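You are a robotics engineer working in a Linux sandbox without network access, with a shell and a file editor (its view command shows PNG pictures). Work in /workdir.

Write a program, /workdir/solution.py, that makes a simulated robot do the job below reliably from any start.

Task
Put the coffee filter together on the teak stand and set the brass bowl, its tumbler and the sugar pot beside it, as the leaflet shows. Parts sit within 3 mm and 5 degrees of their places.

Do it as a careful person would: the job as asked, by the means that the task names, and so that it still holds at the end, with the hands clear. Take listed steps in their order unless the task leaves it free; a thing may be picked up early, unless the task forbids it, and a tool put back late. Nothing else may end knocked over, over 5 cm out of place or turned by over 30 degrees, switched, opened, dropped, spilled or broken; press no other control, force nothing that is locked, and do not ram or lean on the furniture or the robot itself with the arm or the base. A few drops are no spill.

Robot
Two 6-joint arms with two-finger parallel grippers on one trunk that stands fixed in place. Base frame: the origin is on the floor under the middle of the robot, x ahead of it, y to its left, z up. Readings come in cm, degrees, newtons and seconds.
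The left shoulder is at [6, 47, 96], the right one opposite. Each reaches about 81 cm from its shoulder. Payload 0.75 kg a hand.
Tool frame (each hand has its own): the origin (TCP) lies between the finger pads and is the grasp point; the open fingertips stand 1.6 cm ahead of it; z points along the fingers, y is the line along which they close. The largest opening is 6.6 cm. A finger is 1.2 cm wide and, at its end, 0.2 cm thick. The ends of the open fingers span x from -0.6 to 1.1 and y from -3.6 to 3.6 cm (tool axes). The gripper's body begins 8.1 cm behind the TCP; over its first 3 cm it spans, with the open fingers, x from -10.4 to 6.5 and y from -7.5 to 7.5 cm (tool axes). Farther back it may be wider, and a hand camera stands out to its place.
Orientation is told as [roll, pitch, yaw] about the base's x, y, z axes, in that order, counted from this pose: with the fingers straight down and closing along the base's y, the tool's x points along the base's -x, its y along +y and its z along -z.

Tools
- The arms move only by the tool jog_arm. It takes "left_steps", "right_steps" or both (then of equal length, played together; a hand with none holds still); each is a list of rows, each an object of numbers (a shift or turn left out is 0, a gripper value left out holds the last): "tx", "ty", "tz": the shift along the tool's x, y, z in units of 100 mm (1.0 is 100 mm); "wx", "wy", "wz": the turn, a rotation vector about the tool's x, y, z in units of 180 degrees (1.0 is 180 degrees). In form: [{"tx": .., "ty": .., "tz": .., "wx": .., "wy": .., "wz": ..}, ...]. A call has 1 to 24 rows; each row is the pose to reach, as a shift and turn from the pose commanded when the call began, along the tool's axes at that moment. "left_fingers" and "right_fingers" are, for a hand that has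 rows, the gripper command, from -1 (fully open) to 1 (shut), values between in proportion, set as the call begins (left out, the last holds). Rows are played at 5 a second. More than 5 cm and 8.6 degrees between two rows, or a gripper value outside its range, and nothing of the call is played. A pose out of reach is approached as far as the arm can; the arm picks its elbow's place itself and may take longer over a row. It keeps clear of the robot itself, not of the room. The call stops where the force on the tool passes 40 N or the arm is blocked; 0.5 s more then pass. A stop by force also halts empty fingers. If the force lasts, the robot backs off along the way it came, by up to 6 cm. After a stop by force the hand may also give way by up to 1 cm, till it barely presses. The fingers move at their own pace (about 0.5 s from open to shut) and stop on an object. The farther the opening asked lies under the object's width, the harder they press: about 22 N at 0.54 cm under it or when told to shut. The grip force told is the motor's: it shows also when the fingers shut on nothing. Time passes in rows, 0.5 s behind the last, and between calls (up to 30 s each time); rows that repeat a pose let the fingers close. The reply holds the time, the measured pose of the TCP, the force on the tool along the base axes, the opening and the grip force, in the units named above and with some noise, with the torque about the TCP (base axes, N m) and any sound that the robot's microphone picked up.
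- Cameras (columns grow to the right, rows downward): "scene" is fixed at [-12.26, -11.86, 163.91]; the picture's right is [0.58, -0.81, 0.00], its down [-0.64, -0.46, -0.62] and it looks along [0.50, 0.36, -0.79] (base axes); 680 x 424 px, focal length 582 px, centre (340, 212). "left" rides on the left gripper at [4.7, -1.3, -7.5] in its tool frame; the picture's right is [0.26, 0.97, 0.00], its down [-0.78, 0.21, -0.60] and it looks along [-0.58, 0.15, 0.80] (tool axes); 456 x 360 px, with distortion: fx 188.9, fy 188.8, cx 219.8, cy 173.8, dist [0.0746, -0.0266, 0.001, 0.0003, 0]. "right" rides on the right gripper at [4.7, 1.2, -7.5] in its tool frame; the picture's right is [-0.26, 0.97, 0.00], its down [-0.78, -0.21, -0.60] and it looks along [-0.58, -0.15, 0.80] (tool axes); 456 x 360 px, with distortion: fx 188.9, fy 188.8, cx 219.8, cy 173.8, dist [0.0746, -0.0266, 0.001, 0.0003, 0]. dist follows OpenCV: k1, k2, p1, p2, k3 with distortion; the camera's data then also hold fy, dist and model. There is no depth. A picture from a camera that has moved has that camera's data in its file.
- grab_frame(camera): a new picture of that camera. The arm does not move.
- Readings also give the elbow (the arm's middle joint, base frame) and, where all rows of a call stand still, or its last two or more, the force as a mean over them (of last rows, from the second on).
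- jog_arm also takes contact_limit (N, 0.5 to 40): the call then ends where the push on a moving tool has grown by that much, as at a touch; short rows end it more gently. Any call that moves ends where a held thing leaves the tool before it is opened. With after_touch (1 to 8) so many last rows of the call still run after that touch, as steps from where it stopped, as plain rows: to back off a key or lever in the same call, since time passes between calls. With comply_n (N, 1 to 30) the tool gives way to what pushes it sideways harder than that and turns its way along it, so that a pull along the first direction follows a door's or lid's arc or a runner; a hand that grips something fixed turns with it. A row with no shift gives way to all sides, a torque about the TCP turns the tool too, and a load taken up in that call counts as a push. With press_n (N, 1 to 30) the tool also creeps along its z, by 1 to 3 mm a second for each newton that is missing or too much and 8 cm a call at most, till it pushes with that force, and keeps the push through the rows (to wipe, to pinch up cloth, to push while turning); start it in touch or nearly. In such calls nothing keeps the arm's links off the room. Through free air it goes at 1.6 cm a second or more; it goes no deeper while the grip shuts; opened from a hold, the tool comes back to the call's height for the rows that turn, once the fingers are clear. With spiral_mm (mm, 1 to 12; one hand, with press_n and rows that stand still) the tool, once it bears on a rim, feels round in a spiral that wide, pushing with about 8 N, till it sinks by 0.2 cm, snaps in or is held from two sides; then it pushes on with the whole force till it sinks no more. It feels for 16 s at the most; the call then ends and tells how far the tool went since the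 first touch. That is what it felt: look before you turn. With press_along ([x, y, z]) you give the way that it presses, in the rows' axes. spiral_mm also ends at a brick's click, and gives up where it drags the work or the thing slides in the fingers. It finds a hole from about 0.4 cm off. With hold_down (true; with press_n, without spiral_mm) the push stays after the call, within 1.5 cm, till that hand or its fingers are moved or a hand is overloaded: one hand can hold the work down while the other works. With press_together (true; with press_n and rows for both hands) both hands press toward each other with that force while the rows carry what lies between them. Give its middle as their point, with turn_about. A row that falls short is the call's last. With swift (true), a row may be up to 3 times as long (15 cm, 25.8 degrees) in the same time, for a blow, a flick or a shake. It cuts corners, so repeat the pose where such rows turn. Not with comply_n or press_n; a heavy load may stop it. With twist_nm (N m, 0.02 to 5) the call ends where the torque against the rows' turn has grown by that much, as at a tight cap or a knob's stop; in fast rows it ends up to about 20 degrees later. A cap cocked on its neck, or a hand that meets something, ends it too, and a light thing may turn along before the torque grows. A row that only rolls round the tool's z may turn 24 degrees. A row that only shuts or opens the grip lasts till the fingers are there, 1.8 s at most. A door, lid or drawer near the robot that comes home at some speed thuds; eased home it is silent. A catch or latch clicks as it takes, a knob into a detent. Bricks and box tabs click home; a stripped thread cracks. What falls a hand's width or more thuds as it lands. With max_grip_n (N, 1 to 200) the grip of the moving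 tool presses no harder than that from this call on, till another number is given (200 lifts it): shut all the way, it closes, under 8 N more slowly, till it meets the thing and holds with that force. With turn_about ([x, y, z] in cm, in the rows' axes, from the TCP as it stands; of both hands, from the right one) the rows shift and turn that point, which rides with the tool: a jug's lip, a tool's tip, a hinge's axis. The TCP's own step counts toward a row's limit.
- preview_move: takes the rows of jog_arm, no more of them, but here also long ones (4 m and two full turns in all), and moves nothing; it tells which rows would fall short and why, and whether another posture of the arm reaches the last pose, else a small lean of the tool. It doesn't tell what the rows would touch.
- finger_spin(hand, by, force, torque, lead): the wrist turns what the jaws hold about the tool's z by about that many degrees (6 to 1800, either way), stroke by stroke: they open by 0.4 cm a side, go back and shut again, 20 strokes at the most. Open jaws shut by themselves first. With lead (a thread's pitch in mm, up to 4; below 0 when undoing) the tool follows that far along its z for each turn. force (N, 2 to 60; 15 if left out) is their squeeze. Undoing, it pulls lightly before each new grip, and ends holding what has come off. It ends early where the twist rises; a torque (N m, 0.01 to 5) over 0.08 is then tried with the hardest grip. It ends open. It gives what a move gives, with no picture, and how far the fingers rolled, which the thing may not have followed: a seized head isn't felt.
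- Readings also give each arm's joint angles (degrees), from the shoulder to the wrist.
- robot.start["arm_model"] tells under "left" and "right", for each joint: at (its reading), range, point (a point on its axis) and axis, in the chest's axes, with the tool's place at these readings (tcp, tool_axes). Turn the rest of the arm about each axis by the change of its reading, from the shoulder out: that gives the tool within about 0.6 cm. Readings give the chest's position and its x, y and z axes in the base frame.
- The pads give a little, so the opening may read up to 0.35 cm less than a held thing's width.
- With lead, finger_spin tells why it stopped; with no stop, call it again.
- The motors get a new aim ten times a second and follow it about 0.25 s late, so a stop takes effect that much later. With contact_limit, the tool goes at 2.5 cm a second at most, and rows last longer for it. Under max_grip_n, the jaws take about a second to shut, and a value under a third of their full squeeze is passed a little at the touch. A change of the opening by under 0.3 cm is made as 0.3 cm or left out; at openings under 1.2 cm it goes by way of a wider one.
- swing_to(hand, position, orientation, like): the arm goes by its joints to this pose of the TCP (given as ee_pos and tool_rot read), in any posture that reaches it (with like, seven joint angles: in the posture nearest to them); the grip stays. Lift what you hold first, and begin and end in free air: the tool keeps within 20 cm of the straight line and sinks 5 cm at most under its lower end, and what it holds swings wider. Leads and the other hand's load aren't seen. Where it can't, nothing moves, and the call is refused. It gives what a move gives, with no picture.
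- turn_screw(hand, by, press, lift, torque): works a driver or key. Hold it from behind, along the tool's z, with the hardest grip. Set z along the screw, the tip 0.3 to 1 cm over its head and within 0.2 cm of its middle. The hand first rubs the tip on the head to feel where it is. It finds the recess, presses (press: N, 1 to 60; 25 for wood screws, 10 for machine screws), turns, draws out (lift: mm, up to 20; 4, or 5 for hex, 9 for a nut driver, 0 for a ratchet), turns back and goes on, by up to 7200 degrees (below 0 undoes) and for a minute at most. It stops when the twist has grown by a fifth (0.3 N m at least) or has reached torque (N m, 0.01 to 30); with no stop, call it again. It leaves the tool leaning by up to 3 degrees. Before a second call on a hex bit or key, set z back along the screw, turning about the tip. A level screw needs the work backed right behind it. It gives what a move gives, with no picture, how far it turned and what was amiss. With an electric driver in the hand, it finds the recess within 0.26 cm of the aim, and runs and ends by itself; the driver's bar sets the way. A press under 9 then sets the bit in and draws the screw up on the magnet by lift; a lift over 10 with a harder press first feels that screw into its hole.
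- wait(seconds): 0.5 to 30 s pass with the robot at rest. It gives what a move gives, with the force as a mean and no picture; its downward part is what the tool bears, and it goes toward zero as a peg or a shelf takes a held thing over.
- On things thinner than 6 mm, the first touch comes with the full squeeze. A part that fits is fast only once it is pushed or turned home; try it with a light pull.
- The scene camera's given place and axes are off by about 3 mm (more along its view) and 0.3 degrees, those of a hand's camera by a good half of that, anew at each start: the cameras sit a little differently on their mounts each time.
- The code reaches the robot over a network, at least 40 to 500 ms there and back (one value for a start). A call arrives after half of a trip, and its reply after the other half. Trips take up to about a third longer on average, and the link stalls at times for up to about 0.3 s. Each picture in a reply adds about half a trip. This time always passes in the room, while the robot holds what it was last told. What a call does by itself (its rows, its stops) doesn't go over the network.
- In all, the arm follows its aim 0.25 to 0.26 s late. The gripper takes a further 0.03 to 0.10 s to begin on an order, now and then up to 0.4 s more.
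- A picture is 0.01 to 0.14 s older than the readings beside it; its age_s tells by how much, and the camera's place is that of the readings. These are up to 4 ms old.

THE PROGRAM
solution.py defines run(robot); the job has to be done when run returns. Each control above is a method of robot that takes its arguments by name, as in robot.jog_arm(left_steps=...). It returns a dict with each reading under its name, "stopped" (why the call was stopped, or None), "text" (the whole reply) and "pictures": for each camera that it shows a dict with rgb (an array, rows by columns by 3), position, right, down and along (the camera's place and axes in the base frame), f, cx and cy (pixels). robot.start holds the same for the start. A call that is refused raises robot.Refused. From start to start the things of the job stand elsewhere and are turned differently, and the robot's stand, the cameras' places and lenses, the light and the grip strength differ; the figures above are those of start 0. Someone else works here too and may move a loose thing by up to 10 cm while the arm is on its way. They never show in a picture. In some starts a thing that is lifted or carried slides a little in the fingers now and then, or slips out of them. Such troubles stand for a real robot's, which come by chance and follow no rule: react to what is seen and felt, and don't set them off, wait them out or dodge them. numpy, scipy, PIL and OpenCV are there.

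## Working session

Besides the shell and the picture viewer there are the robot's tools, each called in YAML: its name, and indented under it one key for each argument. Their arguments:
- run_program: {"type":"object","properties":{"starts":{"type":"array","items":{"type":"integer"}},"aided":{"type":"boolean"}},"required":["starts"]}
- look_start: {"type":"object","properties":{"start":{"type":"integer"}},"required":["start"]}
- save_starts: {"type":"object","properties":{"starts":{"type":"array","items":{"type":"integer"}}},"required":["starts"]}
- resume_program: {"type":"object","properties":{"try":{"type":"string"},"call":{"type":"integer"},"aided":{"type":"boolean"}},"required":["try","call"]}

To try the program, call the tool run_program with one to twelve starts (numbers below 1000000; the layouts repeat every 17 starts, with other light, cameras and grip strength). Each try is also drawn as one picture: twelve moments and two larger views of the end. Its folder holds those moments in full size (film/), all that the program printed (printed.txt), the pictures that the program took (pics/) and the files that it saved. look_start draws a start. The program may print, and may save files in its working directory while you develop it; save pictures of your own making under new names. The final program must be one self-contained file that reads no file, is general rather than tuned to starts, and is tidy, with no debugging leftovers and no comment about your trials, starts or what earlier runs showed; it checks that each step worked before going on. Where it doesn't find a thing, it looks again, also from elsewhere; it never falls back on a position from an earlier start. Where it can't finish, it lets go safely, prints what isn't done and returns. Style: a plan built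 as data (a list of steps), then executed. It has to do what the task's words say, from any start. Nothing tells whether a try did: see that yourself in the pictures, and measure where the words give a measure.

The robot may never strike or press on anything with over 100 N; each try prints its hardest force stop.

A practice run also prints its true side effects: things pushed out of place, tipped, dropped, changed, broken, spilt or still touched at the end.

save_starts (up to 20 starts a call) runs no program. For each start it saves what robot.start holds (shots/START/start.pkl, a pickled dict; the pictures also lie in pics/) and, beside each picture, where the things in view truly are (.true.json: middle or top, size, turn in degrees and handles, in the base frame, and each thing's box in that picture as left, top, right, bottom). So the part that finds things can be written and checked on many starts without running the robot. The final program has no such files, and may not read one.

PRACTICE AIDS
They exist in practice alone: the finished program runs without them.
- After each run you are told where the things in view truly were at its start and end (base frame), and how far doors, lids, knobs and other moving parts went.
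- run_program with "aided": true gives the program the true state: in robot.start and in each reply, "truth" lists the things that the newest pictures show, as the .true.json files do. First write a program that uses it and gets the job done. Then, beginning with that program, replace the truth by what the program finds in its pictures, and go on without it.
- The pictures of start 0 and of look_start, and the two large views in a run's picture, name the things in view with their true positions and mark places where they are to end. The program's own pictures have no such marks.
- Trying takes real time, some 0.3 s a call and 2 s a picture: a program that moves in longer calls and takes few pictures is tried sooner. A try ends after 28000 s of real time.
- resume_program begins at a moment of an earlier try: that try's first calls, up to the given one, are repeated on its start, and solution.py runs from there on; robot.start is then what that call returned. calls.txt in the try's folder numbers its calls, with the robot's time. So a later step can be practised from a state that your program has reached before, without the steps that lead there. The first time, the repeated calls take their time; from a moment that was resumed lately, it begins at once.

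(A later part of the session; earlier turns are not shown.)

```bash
            best = trials[np.argsort(costs - scores)[:60]]
            mean, cloud = best.mean(0), 1.3 * np.atleast_2d(np.cov(best.T))
        return mean @ axes

    def refine(self, reach, start):
        """A robust least-squares step towards the nearest edges."""
        offsets, strength = self.contrast(reach + 0.5)
        rows, last = np.arange(len(strength)), len(offsets) - 2
        peak = np.clip((strength * np.exp(-0.5 * (offsets / reach) ** 2)).argmax(1), 1, last)
        for _ in range(2):
            before, here, after = (strength[rows, peak + k] for k in (-1, 0, 1))
            peak = np.clip(peak + (after > here) - (before > here), 1, last)
        before, here, after = (strength[rows, peak + k] for k in (-1, 0, 1))
        trust = (here >= np.maximum(np.maximum(before, after), 0.15)) * here / (here + 0.4)
        bend = np.minimum(before - 2 * here + after, -1e-6)
        found = offsets[peak] + 0.25 * (before - after) / bend
        change = np.zeros(len(start))
        for _ in range(5):
            misses = found - self.slopes @ change
            weights = trust * np.clip(1 - (misses / reach) ** 2, 0, 1) ** 2 / 0.7 ** 2
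            self.information = self.slopes.T @ (weights[:, None] * self.slopes) + np.eye(len(start))
            change = np.linalg.solve(self.information, self.slopes.T @ (weights * found) - start)
        self.support = trust * (np.abs(misses) < 1)
        return change

    def solve(self, values, covariance):
        """The best values and their covariance, looked for near first and then farther off."""
        variances, axes = np.linalg.eigh(covariance)
        root = (axes * np.sqrt(np.abs(variances)))[:, variances > 1e-10]
        best, result = -np.inf, (values, covariance)
        for scales in ((0.3,), (1, 0.3), (2.5, 0.8, 0.3)):
            moved = np.zeros(root.shape[1])
            for stage, size in ([(self.search, scale) for scale in scales]
                                + [(self.refine, reach) for reach in (2.5, 2, 1.5, 1.5)]):
                self.linearise(values + root @ moved, root)
                if len(self.at) < 12:
                    break
                moved += stage(size, moved)
            else:
                score = (self.support - 0.3).sum() - 0.2 * moved @ moved
                if score > best:
                    best, self.count = score, len(self.at)
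                    self.match = self.support.sum() / (self.count + 5)
                    result = values + root @ moved, root @ np.linalg.solve(self.information, root.T)
            if self.count < 30 or self.match > 0.7:
                break
        return result


'''
open('/workdir/src/3_vision.py','w').write(s)
E
cat > src/7_workplace.py <<'E'
# --------------------------------------------------------------------------------- workplace

class Workplace:
    """What is known of the table, and the ways of looking that keep it up to date."""
    # Viewpoints as (arm, x and y from the stand's middle, height, yaw).
    SURVEY = [(1, -7, -14, 30, 0), (1, -7, 0, 27, 20), (0, -7, 12, 30, 0), (0, -7, -4, 27, -20),
              (0, -14, 16, 31, 25), (0, 0, 8, 33, -40), (1, -14, -18, 31, -25), (1, 0, -8, 33, 40)]
    # Spreads of the pose: of the stand, which slides easily, and of parts.
    CREEP = [0.06, 0.06, 0, 0, 0, 0.15]
    STANDING = [0.4, 0.4, 0.02, 0, 0, 0]
    PERCHED = [0.3, 0.3, 0.3, 3, 3, 0]
    SEATED = [0.05, 0.05, 0.02, 0, 0, 0]

    def __init__(self, robot):
        self.robot = robot
        self.arms = [Arm(robot, 'left'), Arm(robot, 'right')]
        self.stand, self.space, self.working = None, None, None
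        self.bodies, self.seated = {}, set()

    def grab(self, camera):
        return Picture(self.robot.grab_frame(camera=camera)['pictures'][camera])

    def snap(self, arm):
        """A picture from the hand, placed by the arm's estimate and with the fingers masked."""
        picture, fingers = self.grab(arm.side), Fingers(arm.opening)
        arm.forget_play()
        if arm.opening > WIDE_OPEN - 0.1 and not arm.mount_known:
            fit = EdgeFit(picture, fingers, lambda errors: inverse(arm.camera_on_tool(errors)))
            result = fit.solve(arm.errors, arm.covariance)
            if fit.match > 0.45:
                (arm.errors, arm.covariance), arm.mount_known = result, True
        for finger, side in enumerate((-1, 1)):
            for hull in fingers.hulls(side):
                picture.hide(carry(inverse(arm.camera_on_tool(arm.errors)), hull), finger)
        picture.pose = arm.camera(arm.errors)
        return picture

    def measure(self, arm, picture, parts=()):
        """Fits the load, the stand and the parts, which corrects the arm too; returns the fits."""
        bodies = [body for body in (arm.held, self.stand) if body]
        bodies += [self.bodies[part] for part in parts]
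        spreads = np.concatenate([body.spread for body in bodies])
        values = np.r_[arm.errors, np.zeros(len(spreads))]
        covariance = block_diag(arm.covariance, np.diag(spreads ** 2))

        def pose(values, body):
            if body not in bodies:
                return body.pose
            return body.moved(values[..., 30 + 6 * bodies.index(body):][..., :6])

        def view(values, body):
            if body is arm.held:
                return inverse(arm.camera_on_tool(values[..., :30])) @ pose(values, body)
            seen = inverse(arm.camera(values[..., :30]))
            if body.shape in self.seated:
                seen = seen @ pose(values, self.stand) @ inverse(self.stand.pose)
            return seen @ pose(values, body)

        fits = {}
        for body in bodies:
            blockers = [(other.shape, view(values, other))
                        for other in (arm.held, *self.bodies.values()) if other not in (None, body)]
            fit = fits[body.shape] = EdgeFit(picture, body.shape, partial(view, body=body),
                                             blockers, body if body is arm.held else None)
            result = fit.solve(values, covariance)
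            if fit.match > 0.4:
                values, covariance = result
        arm.errors, arm.covariance = values[:30], covariance[:30, :30]
        picture.pose = arm.camera(arm.errors)
        for body in bodies:
            if body is not self.stand:
                body.pose = pose(values, body)
        self.shift_stand(pose(values, self.stand))
        return fits

    def shift_stand(self, pose):
        for part in self.seated:
            self.bodies[part].pose = pose @ inverse(self.stand.pose) @ self.bodies[part].pose
        self.stand.pose = pose

    def draw_back(self, arm):
        """Brings the hand from wherever it starts to its parking place, keeping it high."""
        outward = arm.pose()[:2] - arm.shoulder[:2]
        near = arm.parking.copy()
        near[:2] = arm.shoulder[:2] + 22 * outward / length(outward)
        near[5] = bearing(outward) / 2
        arm.move(near, arm.parking, opening=WIDE_OPEN)

    def go(self, arm, goal, opening=None):
        """Travels to a pose over the table, with the other arm out of the way."""
        if self.working is not arm:
            self.park()
            self.working = arm
            arm.move(arm.gate, opening=opening)
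        waypoints = self.space.route(arm, goal, opening or arm.opening) if self.space else [goal]
        arm.move(*waypoints, pace=2.5 if arm.held else 3.0, opening=opening)

    def park(self):
        arm = self.working
        if arm:
            self.go(arm, arm.gate)
            arm.move(arm.parking)
            self.working = None

    def view(self, arm, place, height, yaw=0):
        """A picture of the place from as steeply above as the arm reaches, clear of the fingers."""
        pitches, shares = np.mgrid[10:-50:-10, 1:0.4:-0.1].T.reshape(-1, 2).T
        poses = np.array([[0, 0, TABLE + height, 0, pitch, yaw] for pitch in pitches], float)
        tools = tool_frame(poses)
        eyes, sights = (tools @ arm.mount)[:, :3, 3], tools[:, :3, :3] @ [-0.21, 0, 1]
        poses[:, :2] = (arm.shoulder + np.outer(shares, place - arm.shoulder)
                        - eyes - sights * (place[2] - eyes[:, 2:]) / sights[:, 2:])[:, :2]
        self.go(arm, poses[(arm.joints_for(poses)[1] > 6).argmax()], WIDE_OPEN)
        return self.snap(arm)

    def stand_in(self, picture, spread=(1, 1, 1, 3, 3, 3)):
        """The stand's pose as a picture shows it, or None."""
        best, room = (0.55, None), inverse(picture.pose)
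        for _, guess in stand_guesses(picture)[:3]:
            blockers = [(part, room @ guess @ inverse(self.stand.pose) @ body.pose
                         if part in self.seated else room @ body.pose)
                        for part, body in self.bodies.items()]
            fit = EdgeFit(picture, STAND, lambda steps: room @ guess @ nudge(steps), blockers)
            step, _ = fit.solve(np.zeros(6), np.diag(spread) ** 2)
            if fit.count > 120 and fit.match > best[0]:
                best = (fit.match, guess @ nudge(step))
        return best[1]

    def find_stand(self):
        """Finds the stand with the scene camera or, failing that, with a hand's."""
        pose = self.stand_in(self.grab('scene'), [1, 1, 0, 0, 0, 3])
        for arm, (x, y) in itertools.product(self.arms, ((46, 8), (52, 0), (42, 20), (42, -12))):
            if pose is None:
                pose = self.stand_in(self.view(arm, np.array([x, y * arm.sign, TABLE + 3]), 32))
        if pose is None:
            raise Trouble('the stand is not to be seen')
        self.stand = Body(STAND, flat_on_table(pose), self.CREEP)

    def locate(self, arm, picture):
        """Finds from the stand where a picture was taken; tells whether that worked."""
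        seen = None if arm.anchored else self.stand_in(picture)
        if seen is not None:
            ends = np.array([[0, -STAND.half_width, 0], [0, STAND.half_width, 0]])
            moved = length(carry(seen, ends) - carry(self.stand.pose, ends)).max()
            if self.space and moved > 2:
                self.shift_stand(flat_on_table(seen))
            arm.anchor(self.stand.pose @ inverse(seen) @ picture.pose)
        arm.anchored = self.measure(arm, picture)[STAND].match > 0.5
        return arm.anchored

    def recognise(self, pictures, parts):
        """Places the parts where the pictures agree on them, the surest first; returns the rest."""
        x, y, _ = np.moveaxis(carry(inverse(self.stand.pose), TopView.points(0)), -1, 0)
        on_stand = (np.abs(x) < STAND.half_depth) & (np.abs(y) < STAND.half_width)
        maps = {part: np.where(on_stand, joint_likeness(pictures, part, STAND.height),
                               joint_likeness(pictures, part, 0)) for part in parts}
        taken = [body for part, body in self.bodies.items() if part not in parts]
        while maps:
            for (part, scores), body in itertools.product(maps.items(), taken):
                apart = 0.7 * (part.radius + body.shape.radius)
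                scores[length(TopView.grid - body.place[:2]) < apart] = -1
            part = max(maps, key=lambda part: maps[part].max() - part.sure)
            if maps[part].max() < part.sure:
                break
            cell = np.unravel_index(maps.pop(part).argmax(), on_stand.shape)
            level, spread = (STAND.height, self.PERCHED) if on_stand[cell] else (0, self.STANDING)
            self.bodies[part] = Body(part, frame(TopView.points(level)[cell]), spread)
            taken = [self.bodies[part]]
        return list(maps)

    def survey(self, parts):
        """Looks from one viewpoint after the other until all the parts are recognised."""
        pictures, missing = [], parts
        for count, (side, x, y, height, yaw) in enumerate(self.SURVEY):
            arm = self.arms[side]
            picture = self.view(arm, carry(self.stand.pose, np.array([[x, y, 3]]))[0], height, yaw)
            if self.locate(arm, picture):
                pictures.append(picture)
            if count % 2 and count > 2 and len(pictures) > 1:
                missing = self.recognise(pictures, parts)
                if not missing and all(arm.anchored for arm in self.arms):
                    break
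        note('survey', len(pictures), [part.name for part in missing])
        if len(pictures) < 2:
            self.stand = None if self.space is None else self.stand
            raise Trouble('the stand is not to be seen from the hands')
        self.space = Space(self.stand, self.bodies)


E
cat > src/8_job.py <<'E'
# --------------------------------------------------------------------------------------- job

class Job(Workplace):
    """Carries out a plan, looking round anew and trying again after every setback."""
    SETBACKS = 6
    # Where a part is tried, from the middle of its seat, until it goes in.
    TRIALS = [np.zeros(3), np.zeros(3), *ring(0.15, 0, 4)[:-1]]

    def __init__(self, robot, plan):
        super().__init__(robot)
        self.plan, self.lifted, self.origin = plan, set(), None

    def goal(self, step):
        """Where the part's foot is to end: a seat that doesn't guide it counts only by half."""
        y = STAND.recesses[step.recess][0]
        place = carry(self.stand.pose, np.array([[0, y, step.level]]))[0]
        if step.seat:
            place[:2] += (1 if step.depth else 0.5) * (self.bodies[step.seat].place - place)[:2]
        return place

    def rise(self, step):
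        """How far above its goal a part is first held, clear of its seat's rim."""
        rim = self.bodies[step.seat].place[2] + step.seat.height if step.seat else 0
        return max(rim - self.goal(step)[2], step.depth) + 2.5

    def fits_seat(self, step, pose):
        off = pose[:3, 3] - self.goal(step)
        note('   off', off, tilt_of(pose))
        return (abs(off[2]) < 0.28 and tilt_of(pose) < 3.5
                and length(off[:2]) < (0.3 if step.depth else 0.17))

    def sight(self, arm, part):
        """Measures a part that should lie under the hand."""
        fits = self.measure(arm, self.snap(arm), [part])
        note('sight', part.name, told(fits), self.bodies[part].place)
        if fits[part].match < 0.45 or fits[part].count < 20:
            raise Trouble(f'the {part.name} is not where it was')

    def check_load(self, arm, step=None):
        """Measures how the part sits in the hand and, at a step's goal, where the hand is."""
        part = arm.held.shape
        if abs(arm.opening - part.grip.width) > 0.4:
            raise Trouble(f'the {part.name} is not properly in the hand')
        fits = self.measure(arm, self.snap(arm), [step.seat] if step and step.seat else [])
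        now = arm.tool() @ arm.held.pose
        note('load', told(fits), now[:3, 3], tilt_of(now), arm.held.place, arm.opening)
        if fits[part].match < 0.4 and fits[part].count > 30:
            raise Trouble(f'the {part.name} is not seen in the hand')
        if step and fits[STAND].match < 0.4:
            raise Trouble('the stand is not where it was')
        return now

    def pick_up(self, step):
        part, grip = step.part, step.part.grip
        if part not in self.bodies:
            raise Trouble(f'the {part.name} is not to be seen')
        body = self.bodies[part]
        cost, arm, hold, yaw = self.space.best_grasp(self.arms, part, self.goal(step), self.rise(step))
        note('grasp', part.name, cost, arm.side, holding_poses(hold, body.place, yaw))
        if cost > 100:
            raise Trouble(f'no grasp serves for the {part.name}')

        def foot():
            return body.place + grip.height * (body.pose[:3, 2] - UP)

        def grasp(height):
            return holding_poses(hold, foot() + height * UP, yaw)

        self.go(arm, grasp(HOVER), WIDE_OPEN)
        self.sight(arm, part)
        arm.settle(grasp(part.clearance), 0.15, 2)
        self.sight(arm, part)
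        arm.grip(grip.gape)
        arm.settle(grasp(part.clearance), 0.1, 2)
        miss = arm.settle(grasp(0), 0.12, 3)
        note('at grasp', miss)
        if miss > 0.5:
            raise Trouble(f'the fingers did not get round the {part.name}')
        arm.grip(0)
        if abs(arm.opening - grip.width) > 0.4:
            raise Trouble(f'the fingers did not close on the {part.name}')
        held = inverse(arm.tool()) @ frame(foot())
        held[1, 3] = hold[1, 3]
        arm.held, self.origin = Body(part, held, grip.play, grip.contact), arm.pose()
        del self.bodies[part]
        self.lifted.add(part)
        arm.move(raised(arm.pose(), 2.0), pace=1.0)
        self.check_load(arm)
        return arm

    def put_down(self, arm, step):
        part, held, rise = step.part, arm.held, self.rise(step)
        cost, yaw = self.space.best_yaw(arm, held.pose, part, self.goal(step), rise, part.grip.slack, 0.5)
        if cost > 100:
            raise Trouble(f'the {part.name} cannot be set down as it is held')

        def over(offset):
            return holding_poses(held.pose, self.goal(step) + offset, yaw)

        self.go(arm, over(rise * UP))
        self.check_load(arm, step)
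        drift, start = np.zeros(3), step.depth + 0.35
        for trial in self.TRIALS:
            aim = trial * bool(step.depth) - drift
            arm.settle(over(aim + start * UP), 0.15, 2, held.place)
            self.check_load(arm, step)
            miss = arm.settle(over(aim + start * UP), 0.06, 6, held.place)
            arm.lower(over(aim), start)
            now = self.check_load(arm, step)
            note('seat', miss, aim)
            if self.fits_seat(step, now):
                return self.let_go(arm, step)
            drift = 0.5 * np.clip(now[:3, 3] - self.goal(step) - aim, -0.2, 0.2) * [1, 1, 0]
        raise Trouble(f'the {part.name} does not go into its seat')

    def let_go(self, arm, step):
        part = step.part
        self.bodies[part] = Body(part, frame((arm.tool() @ arm.held.pose)[:3, 3]), self.PERCHED)
        self.release(arm, part)
        if not self.approve(arm, self.snap(arm), step):
            raise Trouble(f'the {part.name} is not seen to sit right')

    def release(self, arm, part):
        """Opens the fingers a little and lifts them clear of the part."""
        arm.grip(max(part.grip.slack, arm.opening))
        arm.held = None
        if arm.pose()[2] < TABLE + 20:
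            arm.move(raised(arm.pose(), part.clearance), pace=1.5)

    def approve(self, arm, picture, step):
        """Measures a part at its goal and counts it as seated if it is."""
        part, body = step.part, self.bodies[step.part]
        fits = self.measure(arm, picture, [part])
        note('approve', part.name, told(fits))
        middle = body.place + part.rings[0][1] * (body.pose[:3, 2] - UP)
        if min(fits[part].match, fits[STAND].match) < 0.42 or not self.fits_seat(step, frame(middle, body.pose[:3, :3])):
            return False
        self.bodies[part] = Body(part, frame(np.r_[middle[:2], self.goal(step)[2]]), self.SEATED)
        self.seated.add(part)
        return True

    def inspect(self, step):
        """Looks straight down on a part's goal; tells whether it is there, seated or not."""
        part, goal = step.part, self.goal(step)
        arm = self.working or self.arms[0]
        if length((goal - arm.shoulder)[:2]) > 66:
            arm = min(self.arms, key=lambda arm: length(goal - arm.shoulder))
        picture = self.view(arm, goal + part.height * UP, 25)
        self.seated.discard(part)
        if not self.locate(arm, picture):
            return False
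        near = length(TopView.grid - self.goal(step)[:2]) < 1.5
        scores = np.where(near, joint_likeness([picture], part, step.level), -1)
        note('inspect', part.name, scores.max())
        if scores.max() < 0.75 * part.sure:
            return False
        cell = np.unravel_index(scores.argmax(), scores.shape)
        self.bodies[part] = Body(part, frame(TopView.points(step.level)[cell]), self.PERCHED)
        self.approve(arm, picture, step)
        return True

    def free_hand(self, part):
        """Sets what is still in the hand back where it came from, and draws the fingers up."""
        arm = self.working
        if arm and arm.held and arm.opening > 0.15:
            self.go(arm, raised(self.origin, 2.5))
            arm.lower(self.origin, 2.5)
            self.bodies[part] = Body(part, frame((arm.tool() @ arm.held.pose)[:3, 3]), self.PERCHED)
        if arm:
            self.release(arm, part)

    def look_round(self, step):
        """Finds out how everything stands, at the start and after a setback at this step."""
        self.free_hand(step.part)
        if self.stand is None:
            for arm in self.arms[::-1]:
                self.draw_back(arm)
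            self.working = None
            self.find_stand()
        for arm in self.arms:
            arm.doubt()
        if step.part not in self.lifted or not self.inspect(step):
            self.survey([step.part for step in self.undone()])

    def undone(self):
        return [step for step in self.plan if step.part not in self.seated]

    def final_check(self):
        """Looks once more at the topmost part in each recess."""
        for step in reversed({step.recess: step for step in self.plan}.values()):
            self.inspect(step)
            if step.part not in self.seated:
                raise Trouble(f'the {step.part.name} is no longer in its place')

    def carry_out(self):
        setbacks, unsure, step = Counter(), True, self.plan[0]
        while self.undone() and setbacks[step] < self.SETBACKS:
            step = self.undone()[0]
            try:
                if unsure:
                    self.look_round(step)
                else:
                    self.put_down(self.pick_up(step), step)
                unsure = False
                if not self.undone():
                    self.final_check()
            except (Trouble, self.robot.Refused) as trouble:
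                print(f'Setback: {trouble}')
                note('SETBACK', trouble)
                setbacks[step] += 1
                unsure = True
        try:
            if self.undone():
                self.free_hand(step.part)
            self.park()
        except (Trouble, self.robot.Refused) as trouble:
            print(f'The hand could not be drawn clear: {trouble}')
        undone = ', '.join(step.part.name for step in self.undone())
        print(f'Not done: {undone}' if undone else 'All parts are in their places.')


def told(fits):
    return ' '.join(f'{shape.name[:5]} {fit.match:.2f}/{fit.count}' for shape, fit in fits.items())


def note(*items):
    print(*(np.round(item, 2) if isinstance(item, (float, np.ndarray)) else item for item in items))


def run(robot):
    Job(robot, PLAN).carry_out()
E
cd dev; python - <<'E'
from ed import sub
sub(1,"from collections import namedtuple\n","from collections import Counter, namedtuple\nfrom functools import partial\n")
sub(1,'''def ring(radius''','''def bearing(vectors):
    return np.degrees(np.arctan2(vectors[..., 1], vectors[..., 0]))


def flat_on_table(matrix):
    return frame(np.r_[matrix[:2, 3], TABLE], turn(UP * bearing(matrix[:3, 0])))


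def ring(radius''')
sub(4,'''        self.picture = picture
        points = np.dstack([self.grid, np.full(self.grid.shape[:2], TABLE + height)])
        seen = carry(inverse(picture.pose), points)
''','''        self.picture = picture
        seen = carry(inverse(picture.pose), self.points(height))
''')
sub(4,'''    def offsets(self, reach):''','''    @classmethod
    def points(cls, height):
        return np.dstack([cls.grid, np.full(cls.grid.shape[:2], TABLE + height)])

    def offsets(self, reach):''')
sub(4,'''def likeness(picture, part):
    """How much every place on the table looks like the part, and how much of it is in view."""''','''def likeness(picture, part, level):
    """How much every place looks like the part standing at a level, and how much is in view."""''')
sub(4,"if z > height - 0.3]","if abs(z - height) < 0.3]")
sub(4,"view = TopView(picture, height)","view = TopView(picture, level + height)")
sub(4,"TopView(picture, part.height - 0.4)","TopView(picture, level + part.height - 0.4)")
sub(4,'''view.mean(1, distance < radius + 0.5)
''','''view.mean(1, distance < radius + 0.5)


def joint_likeness(pictures, part, level):
    scores, shares = np.sum([likeness(picture, part, level) for picture in pictures], 0)
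    return scores / np.maximum(shares + 0.1, 1)
''')
sub(5,"waist = -np.degrees(np.arctan2(wrist[..., 1], wrist[..., 0]))","waist = -bearing(wrist)")
sub(5,'''    def forget_play(self):''','''    def doubt(self):
        """Takes back some trust in the estimate, so that a wrong one can be put right."""
        spread = 0.2 * self.ERROR_SPREAD
        spread[self.MOUNT] = 0
        self.covariance, self.anchored = self.covariance + np.diag(spread ** 2), False

    def forget_play(self):''')
sub(5,'''        self.aim = self.reading
        self.read(self.robot.swing_to(hand=self.side, position=pose[:3].tolist(),
                                      orientation=pose[3:].tolist(), like=like.tolist()))
''','''        self.aim = self.reading
        with suppress(self.robot.Refused):
            self.read(self.robot.swing_to(hand=self.side, position=pose[:3].tolist(),
                                          orientation=pose[3:].tolist(), like=like.tolist()))
''')
sub(1,"from functools","from contextlib import suppress\nfrom functools")
sub(5,'''        self.play(np.array([self.aim] * 4), opening)
''','''        if self.aim is None:
            self.take_over()
        self.play(np.array([self.aim] * 4), opening)
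''')
sub(5,"        if room.min() < 0.5:\n","        if room.min() < -12 or (np.clip(joints, *self.limits.T) != joints).any():\n")
sub(5,'''    def learn_lead(''','''    def settle(self, target, tolerance, tries, point=(0, 0, 0)):
        """Repeats a small move until a point of the tool is where it should be; tells the miss."""
        for _ in range(tries):
            self.move(target, pace=1.5)
            miss = length(((self.tool() - tool_frame(target)) @ [*point, 1])[:3] * [1, 1, 0.6])
            if miss < tolerance:
                break
        return miss

    def lower(self, target, height):
        """Goes down from a height to just under a pose, in stages, and no farther once caught."""
        for level in np.linspace(height, -0.2, int(np.ceil((height + 0.2) / 1.6)) + 1)[1:]:
            self.move(raised(target, level), pace=0.4, free=False)
            if self.pose()[2] > target[2] + level + 0.6:
                break

    def learn_lead(''')
s=open('/workdir/src/6_planning.py').read()
r=s[s.index('def raised('):s.index('class Space')]
sub(6,r,''); sub(1,"def bearing(",r+"def bearing(")
sub(6,"'cost arm pose'","'cost arm hold yaw'")
sub(6,"    roll = -side * part.taper\n    axes = tool_frame([0, 0, 0, roll, lean, 0])","    grip = part.grip\n    axes = tool_frame([0, 0, 0, -side * grip.roll, lean, 0])")
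sub(6,"part.grip_height * UP + side * (part.radius - part.width / 2) * across","grip.height * UP + side * (part.radius - grip.width / 2) * across")
sub(6,"axes @ part.contact","axes @ grip.contact")
sub(6,'''    def best_pose(self, arm, hold, part, place, rise, opening, squareness):
        """The cheapest way to hold the part at a place and `rise` above it, and its cost."""
        outward = place[:2] - arm.shoulder[:2]
        yaws = np.degrees(np.arctan2(outward[1], outward[0])) + np.arange(-120, 121, 10)
        poses = holding_poses(hold, place, yaws)
        column = raised(poses, np.array([[0], [rise / 2], [rise]]))
''','''    def best_yaw(self, arm, hold, part, place, rise, opening, squareness):
        """The lowest cost of holding the part at a place and `rise` above it, and its yaw."""
        yaws = bearing(place - arm.shoulder) + np.arange(-120, 121, 10)
        heights = np.linspace([0], [max(rise, part.clearance)], 3)
        column = raised(holding_poses(hold, place, yaws), heights)
''')
sub(6,"return costs.min(), poses[costs.argmin()]","return costs.min(), yaws[costs.argmin()]")
sub(6,"""        grasps = []
        sides = (-1, 1) if part.hold == 'wall' else (0,)""","""        grasps, grip, place = [], part.grip, self.bodies[part].place
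        sides = (-1, 1) if grip.kind == 'wall' else (0,)""")
sub(6,"cost, pose = self.best_pose(arm, hold, part, self.bodies[part].place, HOVER, part.gape, 0.1)","cost, yaw = self.best_yaw(arm, hold, part, place, HOVER, grip.gape, 0.1)")
sub(6,"self.best_pose(arm, hold, part, goal, rise, part.slack, 0.5)[0]","self.best_yaw(arm, hold, part, goal, rise, grip.slack, 0.5)[0]")
sub(6,"arm, pose))","arm, hold, yaw))")
s=open('lib.py').read()
s=s.replace("np.set_printoptions(","PARTS=[st.part for st in PLAN]\nNAMES=dict(zip(PARTS,['empty lower pot','upper coffee pot','coffee plunger','filter lid','brass bowl','brass tumbler','sugar pot']))\nnp.set_printoptions(")
a=s.index('def overlay'); b=s.index('def things')
s=s[:a]+'''_solve=EdgeFit.solve
def _keep(self,values,cov):
    out=_solve(self,values,cov); self.v0,self.c0,self.out=values,cov,out; return out
EdgeFit.solve=_keep
def overlay(fits,s=2,gamma=.7):
    fits=list(fits.values()) if isinstance(fits,dict) else [fits]; p=fits[0].picture
    im=cv2.resize(((p.rgb/255.)**gamma*255*(0.6+0.4*p.clear.min(-1)[...,None])).astype('uint8'),None,fx=s,fy=s,interpolation=cv2.INTER_CUBIC)
    for fit in fits:
        root=np.zeros((len(fit.v0),1)); fit.linearise(fit.out[0],root)
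        if not len(fit.at): continue
        fit.refine(1.5,np.zeros(1))
        for u,k in zip(fit.at,fit.support):
            cv2.circle(im,tuple(((u+0.5)*s-0.5).round().astype(int)),1,(0,255,0) if k>0 else (255,0,255),-1)
    return im
'''+s[b:]
open('lib.py','w').write(s)
s=open('bench.py').read()
s=s.replace("w.stand=Body(STAND,c['stand'])","w.stand=Body(STAND,c['stand'],w.CREEP)").replace("p.play,p.contact","p.grip.play,p.grip.contact")
s=s.replace("fit=w.measure(arm,pic,bodies); rows=[]","""rows=[]
    if '-p' in sys.argv:
        rng=np.random.default_rng(c['i'])
        for b in bodies: b.pose=b.moved(rng.normal(size=6)*np.array(b.spread)*1.5)
    fits=w.measure(arm,pic,[b.shape for b in bodies if b is not arm.held]); c['fits']=fits""")
s=s.replace("fit.count[k+1]<20","fits[b.shape].count<20").replace("fit.match[k+1],fit.match[0],fit.count[0]","fits[b.shape].match,fits[STAND].match,fits[STAND].count")
open('bench.py','w').write(s)
E
./build.sh dev/logger.py; export OMP_NUM_THREADS=1 OPENBLAS_NUM_THREADS=1; time python bench.py '*' '011*' -v
```

```text
lower pot held   12 mean [ 0.12  0.01 -0.01] sd [0.05 0.05 0.04] max 0.24 tilt 0.4 match 0.67 0.57
lower pot seat   12 mean [ 0.05 -0.03  0.  ] sd [0.03 0.03 0.  ] max 0.17 tilt 0.0 match 0.62 0.26
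lower pot placed 3 mean [ 0.03 -0.05 -0.01] sd [0.03 0.01 0.01] max 0.11 tilt 0.5 match 0.79 0.75
upper pot table  6 mean [ 0.05 -0.08  0.01] sd [0.02 0.03 0.01] max 0.15 tilt 0.0 match 0.77 0.72
upper pot held   15 mean [ 0.16 -0.04 -0.06] sd [0.07 0.04 0.08] max 0.31 tilt 0.5 match 0.74 0.61
upper pot seat   13 mean [ 0.11 -0.06 -0.  ] sd [0.04 0.03 0.01] max 0.22 tilt 0.3 match 0.65 0.32
upper pot placed 3 mean [ 0.13 -0.09 -0.08] sd [0.05 0.01 0.03] max 0.20 tilt 0.5 match 0.80 0.78
plunger   table  8 mean [ 0.11 -0.02 -0.01] sd [0.07 0.03 0.01] max 0.23 tilt 0.0 match 0.67 0.65
plunger   held   9 mean [ 0.07 -0.08  0.06] sd [0.03 0.04 0.05] max 0.18 tilt 0.8 match 0.75 0.63
plunger   placed 3 mean [-0.12 -0.09  0.27] sd [0.02 0.1  0.01] max 0.37 tilt 1.7 match 0.63 0.60
lid       table  6 mean [ 0.03 -0.06  0.05] sd [0.01 0.04 0.  ] max 0.10 tilt 0.0 match 0.80 0.78
lid       held   10 mean [ 0.12 -0.04 -0.07] sd [0.05 0.04 0.04] max 0.22 tilt 0.3 match 0.74 0.65
lid       placed 3 mean [ 0.11 -0.05 -0.01] sd [0.03 0.02 0.07] max 0.15 tilt 0.6 match 0.74 0.71
rass bowl table  2 mean [ 0.07  0.21 -0.01] sd [0.04 0.12 0.01] max 0.34 tilt 0.0 match 0.69 0.68
rass bowl held   11 mean [0.02 0.08 0.05] sd [0.07 0.05 0.11] max 0.33 tilt 0.6 match 0.68 0.55
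rass bowl seat   6 mean [ 0.09  0.04 -0.01] sd [0.01 0.02 0.01] max 0.11 tilt 0.0 match 0.70 0.65
rass bowl placed 2 mean [ 0.1   0.11 -0.1 ] sd [0.   0.   0.01] max 0.19 tilt 0.4 match 0.67 0.64
s tumbler table  4 mean [0.06 0.01 0.01] sd [0.01 0.02 0.01] max 0.08 tilt 0.0 match 0.73 0.70
s tumbler held   7 mean [ 0.06  0.05 -0.02] sd [0.05 0.03 0.06] max 0.20 tilt 0.5 match 0.74 0.64
s tumbler placed 2 mean [ 0.08  0.01 -0.01] sd [0.01 0.01 0.01] max 0.09 tilt 0.1 match 0.77 0.76
sugar pot table  4 mean [0.08 0.02 0.01] sd [0.05 0.09 0.01] max 0.14 tilt 0.0 match 0.70 0.66
sugar pot held   8 mean [ 0.07  0.05 -0.02] sd [0.04 0.04 0.05] max 0.21 tilt 0.3 match 0.67 0.59
sugar pot placed 2 mean [ 0.08  0.02 -0.03] sd [0.07 0.02 0.04] max 0.18 tilt 0.7 match 0.72 0.69
plunger placed 011_start0 95 [-0.11  0.04  0.28] tilt 1.8/0 match 0.64 stand 0.74/193
upper pot seat 011_start0 113 [ 0.16 -0.06 -0.02] tilt 0.0/0 match 0.33 stand 0.69/70
lower pot table 011_start11 22 [0.3  0.05 0.01] tilt 0.0/0 match 0.73 stand 0.00/0
brass bowl table 011_start11 132 [0.03 0.33 0.  ] tilt 0.0/0 match 0.68 stand 0.47/57
brass bowl held 011_start11 152 [-0.09  0.19  0.26] tilt 2.2/3 match 0.70 stand 0.65/87
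lower pot table 011_start6 20 [-0.41 -0.04 -0.  ] tilt 0.0/0 match 0.67 stand 0.42/13
lower pot table 011_start8 25 [ 0.49 -0.02 -0.  ] tilt 0.0/0 match 0.80 stand 0.00/0
lower pot table 011_start8 27 [ 0.44 -0.02  0.  ] tilt 0.0/0 match 0.76 stand 0.00/0
lower pot held 011_start8 36 [0.45 0.15 0.04] tilt 0.9/0 match 0.71 stand 0.00/0
upper pot held 011_start8 60 [ 0.27 -0.01 -0.15] tilt 0.1/0 match 0.78 stand 0.65/60
lower pot seat 011_start8 65 [ 0.16 -0.06 -0.  ] tilt 0.0/0 match 0.26 stand 0.69/76
plunger held 011_start8 84 [ 0.04 -0.08 -0.06] tilt 0.8/3 match 0.63 stand 0.75/73
plunger placed 011_start8 96 [-0.15 -0.2   0.27] tilt 1.5/0 match 0.64 stand 0.78/72
upper pot seat 011_start8 118 [ 0.08  0.01 -0.02] tilt 0.0/0 match 0.32 stand 0.71/80
brass bowl held 011_start8 135 [ 0.26 -0.07 -0.15] tilt 1.2/1 match 0.74 stand 0.00/0
real	0m12.050s
user	0m20.687s
sys	0m1.372s
```

```bash
cd /workdir && ls . src dev && wc -l src/* && cat src/1_geometry.py src/2_things.py
```

```text
.:
dev
pics
runs
shots
solution.py
src
start0

dev:
a5.py
a6.py
base.py
bench.py
build.sh
c1.py
calib.py
cases
collect.py
crop.py
e1.py
e2.py
e3.py
e4.py
e5.py
ed.py
f1.py
f2.py
g1.py
g2.py
h1.py
lib.py
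logger.py
m7.py
m8.py
mask0.pkl
mont.py
poses4.pkl
rp.py
sets.pkl
src_v1
t1.py
t2.py
t3.py
t4.py
t5.py
t6.py
vis0.py
x1.py
z1.py

src:
1_geometry.py
2_things.py
3_vision.py
4_search.py
5_arm.py
6_planning.py
7_workplace.py
8_job.py
  106 src/1_geometry.py
  146 src/2_things.py
  175 src/3_vision.py
   97 src/4_search.py
  214 src/5_arm.py
  121 src/6_planning.py
  189 src/7_workplace.py
  231 src/8_job.py
 1279 total
"""Put the coffee filter together on its stand and set bowl, tumbler and sugar pot beside it.

The stand is the reference for everything: each picture of it tells where the camera, and so
the soft arm, truly is.  Parts are found by colour and outline, measured by fitting their edges,
measured again in the hand, and lowered into their seats in small corrected moves.
Lengths are in cm, angles in degrees, places in the base frame.
"""
import itertools
from collections import Counter, namedtuple
from contextlib import suppress
from functools import partial

import cv2
import numpy as np
from scipy.linalg import block_diag
from scipy.ndimage import gaussian_filter1d
from scipy.spatial.transform import Rotation

TABLE = 76.0
WIDE_OPEN = 6.6
HOVER = 5.5
UP = np.array([0.0, 0.0, 1.0])
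FINGERS_DOWN = np.diag([-1.0, 1.0, -1.0])


class Trouble(Exception):
    """Something did not work out; the step may be tried again."""


# ---------------------------------------------------------------------------------- geometry

def turn(degrees):
    """Rotation matrices of rotation vectors."""
    flat = Rotation.from_rotvec(np.radians(degrees).reshape(-1, 3))
    return flat.as_matrix().reshape(np.shape(degrees) + (3,))


def angles(rotation):
    """Rotation vectors of rotation matrices."""
    flat = Rotation.from_matrix(rotation.reshape(-1, 3, 3))
    return np.degrees(flat.as_rotvec()).reshape(rotation.shape[:-1])


def frame(place, rotation=np.eye(3)):
    matrix = np.zeros(np.broadcast_shapes(np.shape(place)[:-1], rotation.shape[:-2]) + (4, 4))
    matrix[..., :3, :3], matrix[..., :3, 3], matrix[..., 3, 3] = rotation, place, 1
    return matrix


def nudge(step):
    """The frame of a shift and a rotation vector."""
    return frame(step[..., :3], turn(step[..., 3:6]))


def step_of(matrix):
    return np.concatenate([matrix[..., :3, 3], angles(matrix[..., :3, :3])], -1)


def inverse(matrix):
    return np.linalg.inv(matrix)


def carry(matrix, points):
    """Points of a frame, told in the frame around it."""
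    return points @ np.swapaxes(matrix[..., :3, :3], -1, -2) + matrix[..., None, :3, 3]


def tool_frame(pose):
    """The frame of [x, y, z, roll, pitch, yaw], as the robot counts these."""
    pose = np.asarray(pose, float)
    flat = Rotation.from_euler('xyz', pose[..., 3:].reshape(-1, 3), degrees=True)
    return frame(pose[..., :3], flat.as_matrix().reshape(pose.shape[:-1] + (3, 3)) @ FINGERS_DOWN)


def tool_pose(matrix):
    rotation = Rotation.from_matrix(matrix[:3, :3] @ FINGERS_DOWN)
    return np.r_[matrix[:3, 3], rotation.as_euler('xyz', degrees=True)]


def length(vectors):
    return np.linalg.norm(vectors, axis=-1)


def tilt_of(matrix):
    return np.degrees(np.arccos(np.clip(matrix[2, 2], -1, 1)))


def raised(poses, height):
    return poses + np.multiply.outer(height, [0, 0, 1, 0, 0, 0])


def bearing(vectors):
    return np.degrees(np.arctan2(vectors[..., 1], vectors[..., 0]))


def flat_on_table(matrix):
    return frame(np.r_[matrix[:2, 3], TABLE], turn(UP * bearing(matrix[:3, 0])))


def ring(radius, z, count=72, centre=(0, 0)):
    """A closed anticlockwise polygon."""
    angle = np.linspace(0, 2 * np.pi, count + 1)
    return np.c_[centre[0] + radius * np.cos(angle), centre[1] + radius * np.sin(angle),
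                 np.full(count + 1, z)]


# ------------------------------------------------------------------------------------ things
# A shape tells its edges as seen from an eye: pairs of a polyline and a sign, which is 1 where
# the side to the left of the line is the brighter one, -1 where it is darker, 0 if unknown.
# Its discs, as (radius, height), hide what lies behind them.

class Stand:
    name = 'teak stand'
    half_depth, half_width, height = 5.0, 14.0, 1.8
    recesses = {'left': (9.6, 3.1), 'middle': (0.0, 3.58), 'right': (-9.6, 2.78)}
    discs, floor = np.zeros((0, 2)), np.inf

    def edges(self, eye):
        corners = np.array([[-1, -1, 1], [1, -1, 1], [1, 1, 1], [-1, 1, 1]]) * [
            self.half_depth, self.half_width, self.height]
        lines = [(ring(radius, self.height - 0.05, 60, (0, y)), -1)
                 for y, radius in self.recesses.values()]
        for start, end in zip(corners, np.roll(corners, -1, 0)):
            line = np.linspace(start, end, int(2.2 * length(end - start)))
            outward = np.cross(end - start, UP) / length(end - start)
            rays = eye - line
            face = self.height * (rays @ outward) / length(rays) ** 2
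            if face.mean() < 0.002 or face.mean() > 0.018:
                lines.append((line, 1))
        return lines


class Grip:
    """How a part is held: by its outside, knob or wall, which is `width` wide, at a height on
    the part and so far ahead of the TCP.  Fingers rolled by `roll` touch a wall under its lip too.
    """
    PLAY = {'outside': [0.25, 0.04, 0.25, 0.4, 2, 0.4], 'knob': [0.2, 0.05, 0.2, 1.2, 2, 1.2],
            'wall': [0.25, 0.08, 0.25, 3, 3, 2]}

    def __init__(self, kind, width, height, ahead=0.0, roll=0.0):
        self.kind, self.width, self.height, self.roll = kind, width, height, roll
        self.contact, self.play = np.array([0.28, 0, ahead]), self.PLAY[kind]
        self.gape, self.slack = np.minimum(width + np.array([2.0, 1.0]) + roll / 15, WIDE_OPEN)

    def before_fingers(self, points, side):
        """For points of a part held on this side of the TCP: which finger can't hide them."""
        if self.kind == 'wall':
            return np.tile([side > 0, side < 0], (len(points), 1))
        return np.tile((points[:, 2:] > self.height) | (self.kind == 'outside'), 2)


class Part:
    """A turned part, which is recognised where its likeness is at least `sure`.

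    `profile` lists (radius, height) and `rings` (radius, height, bead, sign), where a bead is the
    radius of a rolled edge, negative for its inner outline.  One sees in down to `floor`.
    """

    def __init__(self, name, colour, sure, grip, profile, rings, floor=np.inf):
        self.name, self.colour, self.sure, self.grip = name, colour, sure, grip
        self.rings, self.floor = rings, floor
        profile = np.array(profile, float)
        self.radius, self.height = profile.max(0)
        self.clearance = self.height - grip.height - grip.contact[2] + 2.4
        self.discs = np.vstack([np.linspace(a, b, 2 + int(b[1] - a[1]))
                                for a, b in zip(profile, profile[1:])])

    def edges(self, eye):
        lines = []
        for radius, z, bead, sign in self.rings:
            line = ring(radius, z, int(12 + 22 * radius))
            outward = np.cross(np.cross(UP, line), eye - line)
            lines.append((line + bead * outward / length(outward)[:, None], sign))
        return lines


class Fingers:
    """The two fingers at an opening, in the tool's frame."""
    discs, floor = np.zeros((0, 2)), np.inf
    outline = np.array([[[1.85, 2.2, -3.4], [0.8, 0.15, 1.6]],
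                        [[0.8, 0.02, 1.6], [-0.2, 0.02, 1.6]],
                        [[-0.2, 0.03, 1.6], [-1.1, 0.12, -5.4]]])
    blade = np.array([[x, y, z] for x, z, thick in ((0.8, 1.6, 0.2), (-0.2, 1.6, 0.2),
                                                    (2.15, -5, 2.9), (-1.25, -5.8, 2.9))
                      for y in (0, thick)])
    root = np.array([[x, y, z] for y in (0, 2.9) for x, z in (
        (2.3, -4.4), (2.9, -5.2), (2.9, -6.2), (-1.3, -5.8), (-1.3, -8.5), (2, -8))])

    def __init__(self, opening):
        self.opening = opening

    def on_side(self, points, side):
        return (points + [0, self.opening / 2, 0]) * [1, side, 1]

    def edges(self, eye):
        return [(np.linspace(*self.on_side(edge, side), count)[2:-1], -side) for side in (-1, 1)
                for edge, count in zip(self.outline, (30, 12, 30))]

    def hulls(self, side):
        return [self.on_side(hull, side) for hull in (self.blade, self.root)]


class Body:
    """A shape at a pose that is known to within a spread of shifts, and of turns about a pivot."""

    def __init__(self, shape, pose, spread, pivot=None):
        self.shape, self.pose, self.spread, self.pivot = shape, pose, spread, pivot

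    @property
    def place(self):
        return self.pose[:3, 3]

    def moved(self, step):
        pivot = self.place if self.pivot is None else self.pivot
        return frame(pivot) @ nudge(step) @ frame(-pivot) @ self.pose


STAND = Stand()
LOWER_POT = Part('lower pot', 'steel', 0.6, Grip('outside', 5.8, 4.6),
                 profile=[(2.9, 0), (2.9, 6.0)],
                 rings=[(2.82, 5.92, 0.06, 1), (2.67, 5.92, -0.06, -1), (2.88, 0.08, 0, 1)])
UPPER_POT = Part('upper pot', 'dark', 0.6, Grip('outside', 5.8, 5.8),
                 profile=[(2.5, 0), (2.5, 1.0), (2.9, 1.01), (2.9, 7.2)],
                 rings=[(2.82, 7.15, 0.06, 1), (2.66, 7.15, -0.06, -1)], floor=2.5)
PLUNGER = Part('plunger', 'steel', 0.8, Grip('knob', 1.2, 3.4, ahead=0.5),
               profile=[(2.45, 0), (2.45, 0.25), (0.2, 0.26), (0.2, 2.8), (0.6, 2.81), (0.6, 3.95)],
               rings=[(2.41, 0.25, 0.05, 1), (0.56, 3.95, 0, 1)])
LID = Part('lid', 'steel', 0.7, Grip('knob', 1.7, 2.2, ahead=1.1),
           profile=[(3.17, 0), (3.1, 1.15), (0.85, 1.5), (0.85, 2.7)],
           rings=[(3.03, 1.12, 0.05, 1), (3.1, 0.22, 0.08, 1)])
BOWL = Part('brass bowl', 'brass', 0.6, Grip('wall', 0.6, 3.9, ahead=-0.3, roll=20),
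            profile=[(3.35, 0), (3.95, 3.8), (4.4, 3.81), (4.4, 4.0)],
            rings=[(4.4, 4.0, 0, 1), (3.86, 3.97, 0, 0), (3.4, 0.1, 0, 0)])
TUMBLER = Part('brass tumbler', 'brass', 0.6, Grip('wall', 0.55, 7.3, ahead=-0.3, roll=13),
               profile=[(2.05, 0), (2.8, 7.2), (3.2, 7.21), (3.2, 7.4)],
               rings=[(3.2, 7.4, 0, 1), (2.73, 7.38, 0, 0), (2.05, 0.04, 0, 0)])
SUGAR_POT = Part('sugar pot', 'white', 0.8, Grip('outside', 5.2, 3.1),
                 profile=[(2.6, 0), (2.6, 4.2)],
                 rings=[(2.5, 4.12, 0.1, 1), (2.59, 0.08, 0, 1)])

# Each step sets a part into a recess of the stand, or onto the `seat` that stands in that recess.
# Its foot ends `level` above the table and is guided for the last `depth` of the way down.
Step = namedtuple('Step', 'part recess seat level depth')
PLAN = [Step(LOWER_POT, 'left', None, level=1.0, depth=0.8),
        Step(UPPER_POT, 'left', LOWER_POT, level=6.0, depth=1.0),
        Step(PLUNGER, 'left', UPPER_POT, level=9.0, depth=4.2),
        Step(LID, 'left', UPPER_POT, level=12.25, depth=0.95),
        Step(BOWL, 'middle', None, level=1.0, depth=0.8),
        Step(TUMBLER, 'middle', BOWL, level=1.4, depth=0.0),
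        Step(SUGAR_POT, 'right', None, level=1.0, depth=0.8)]
```

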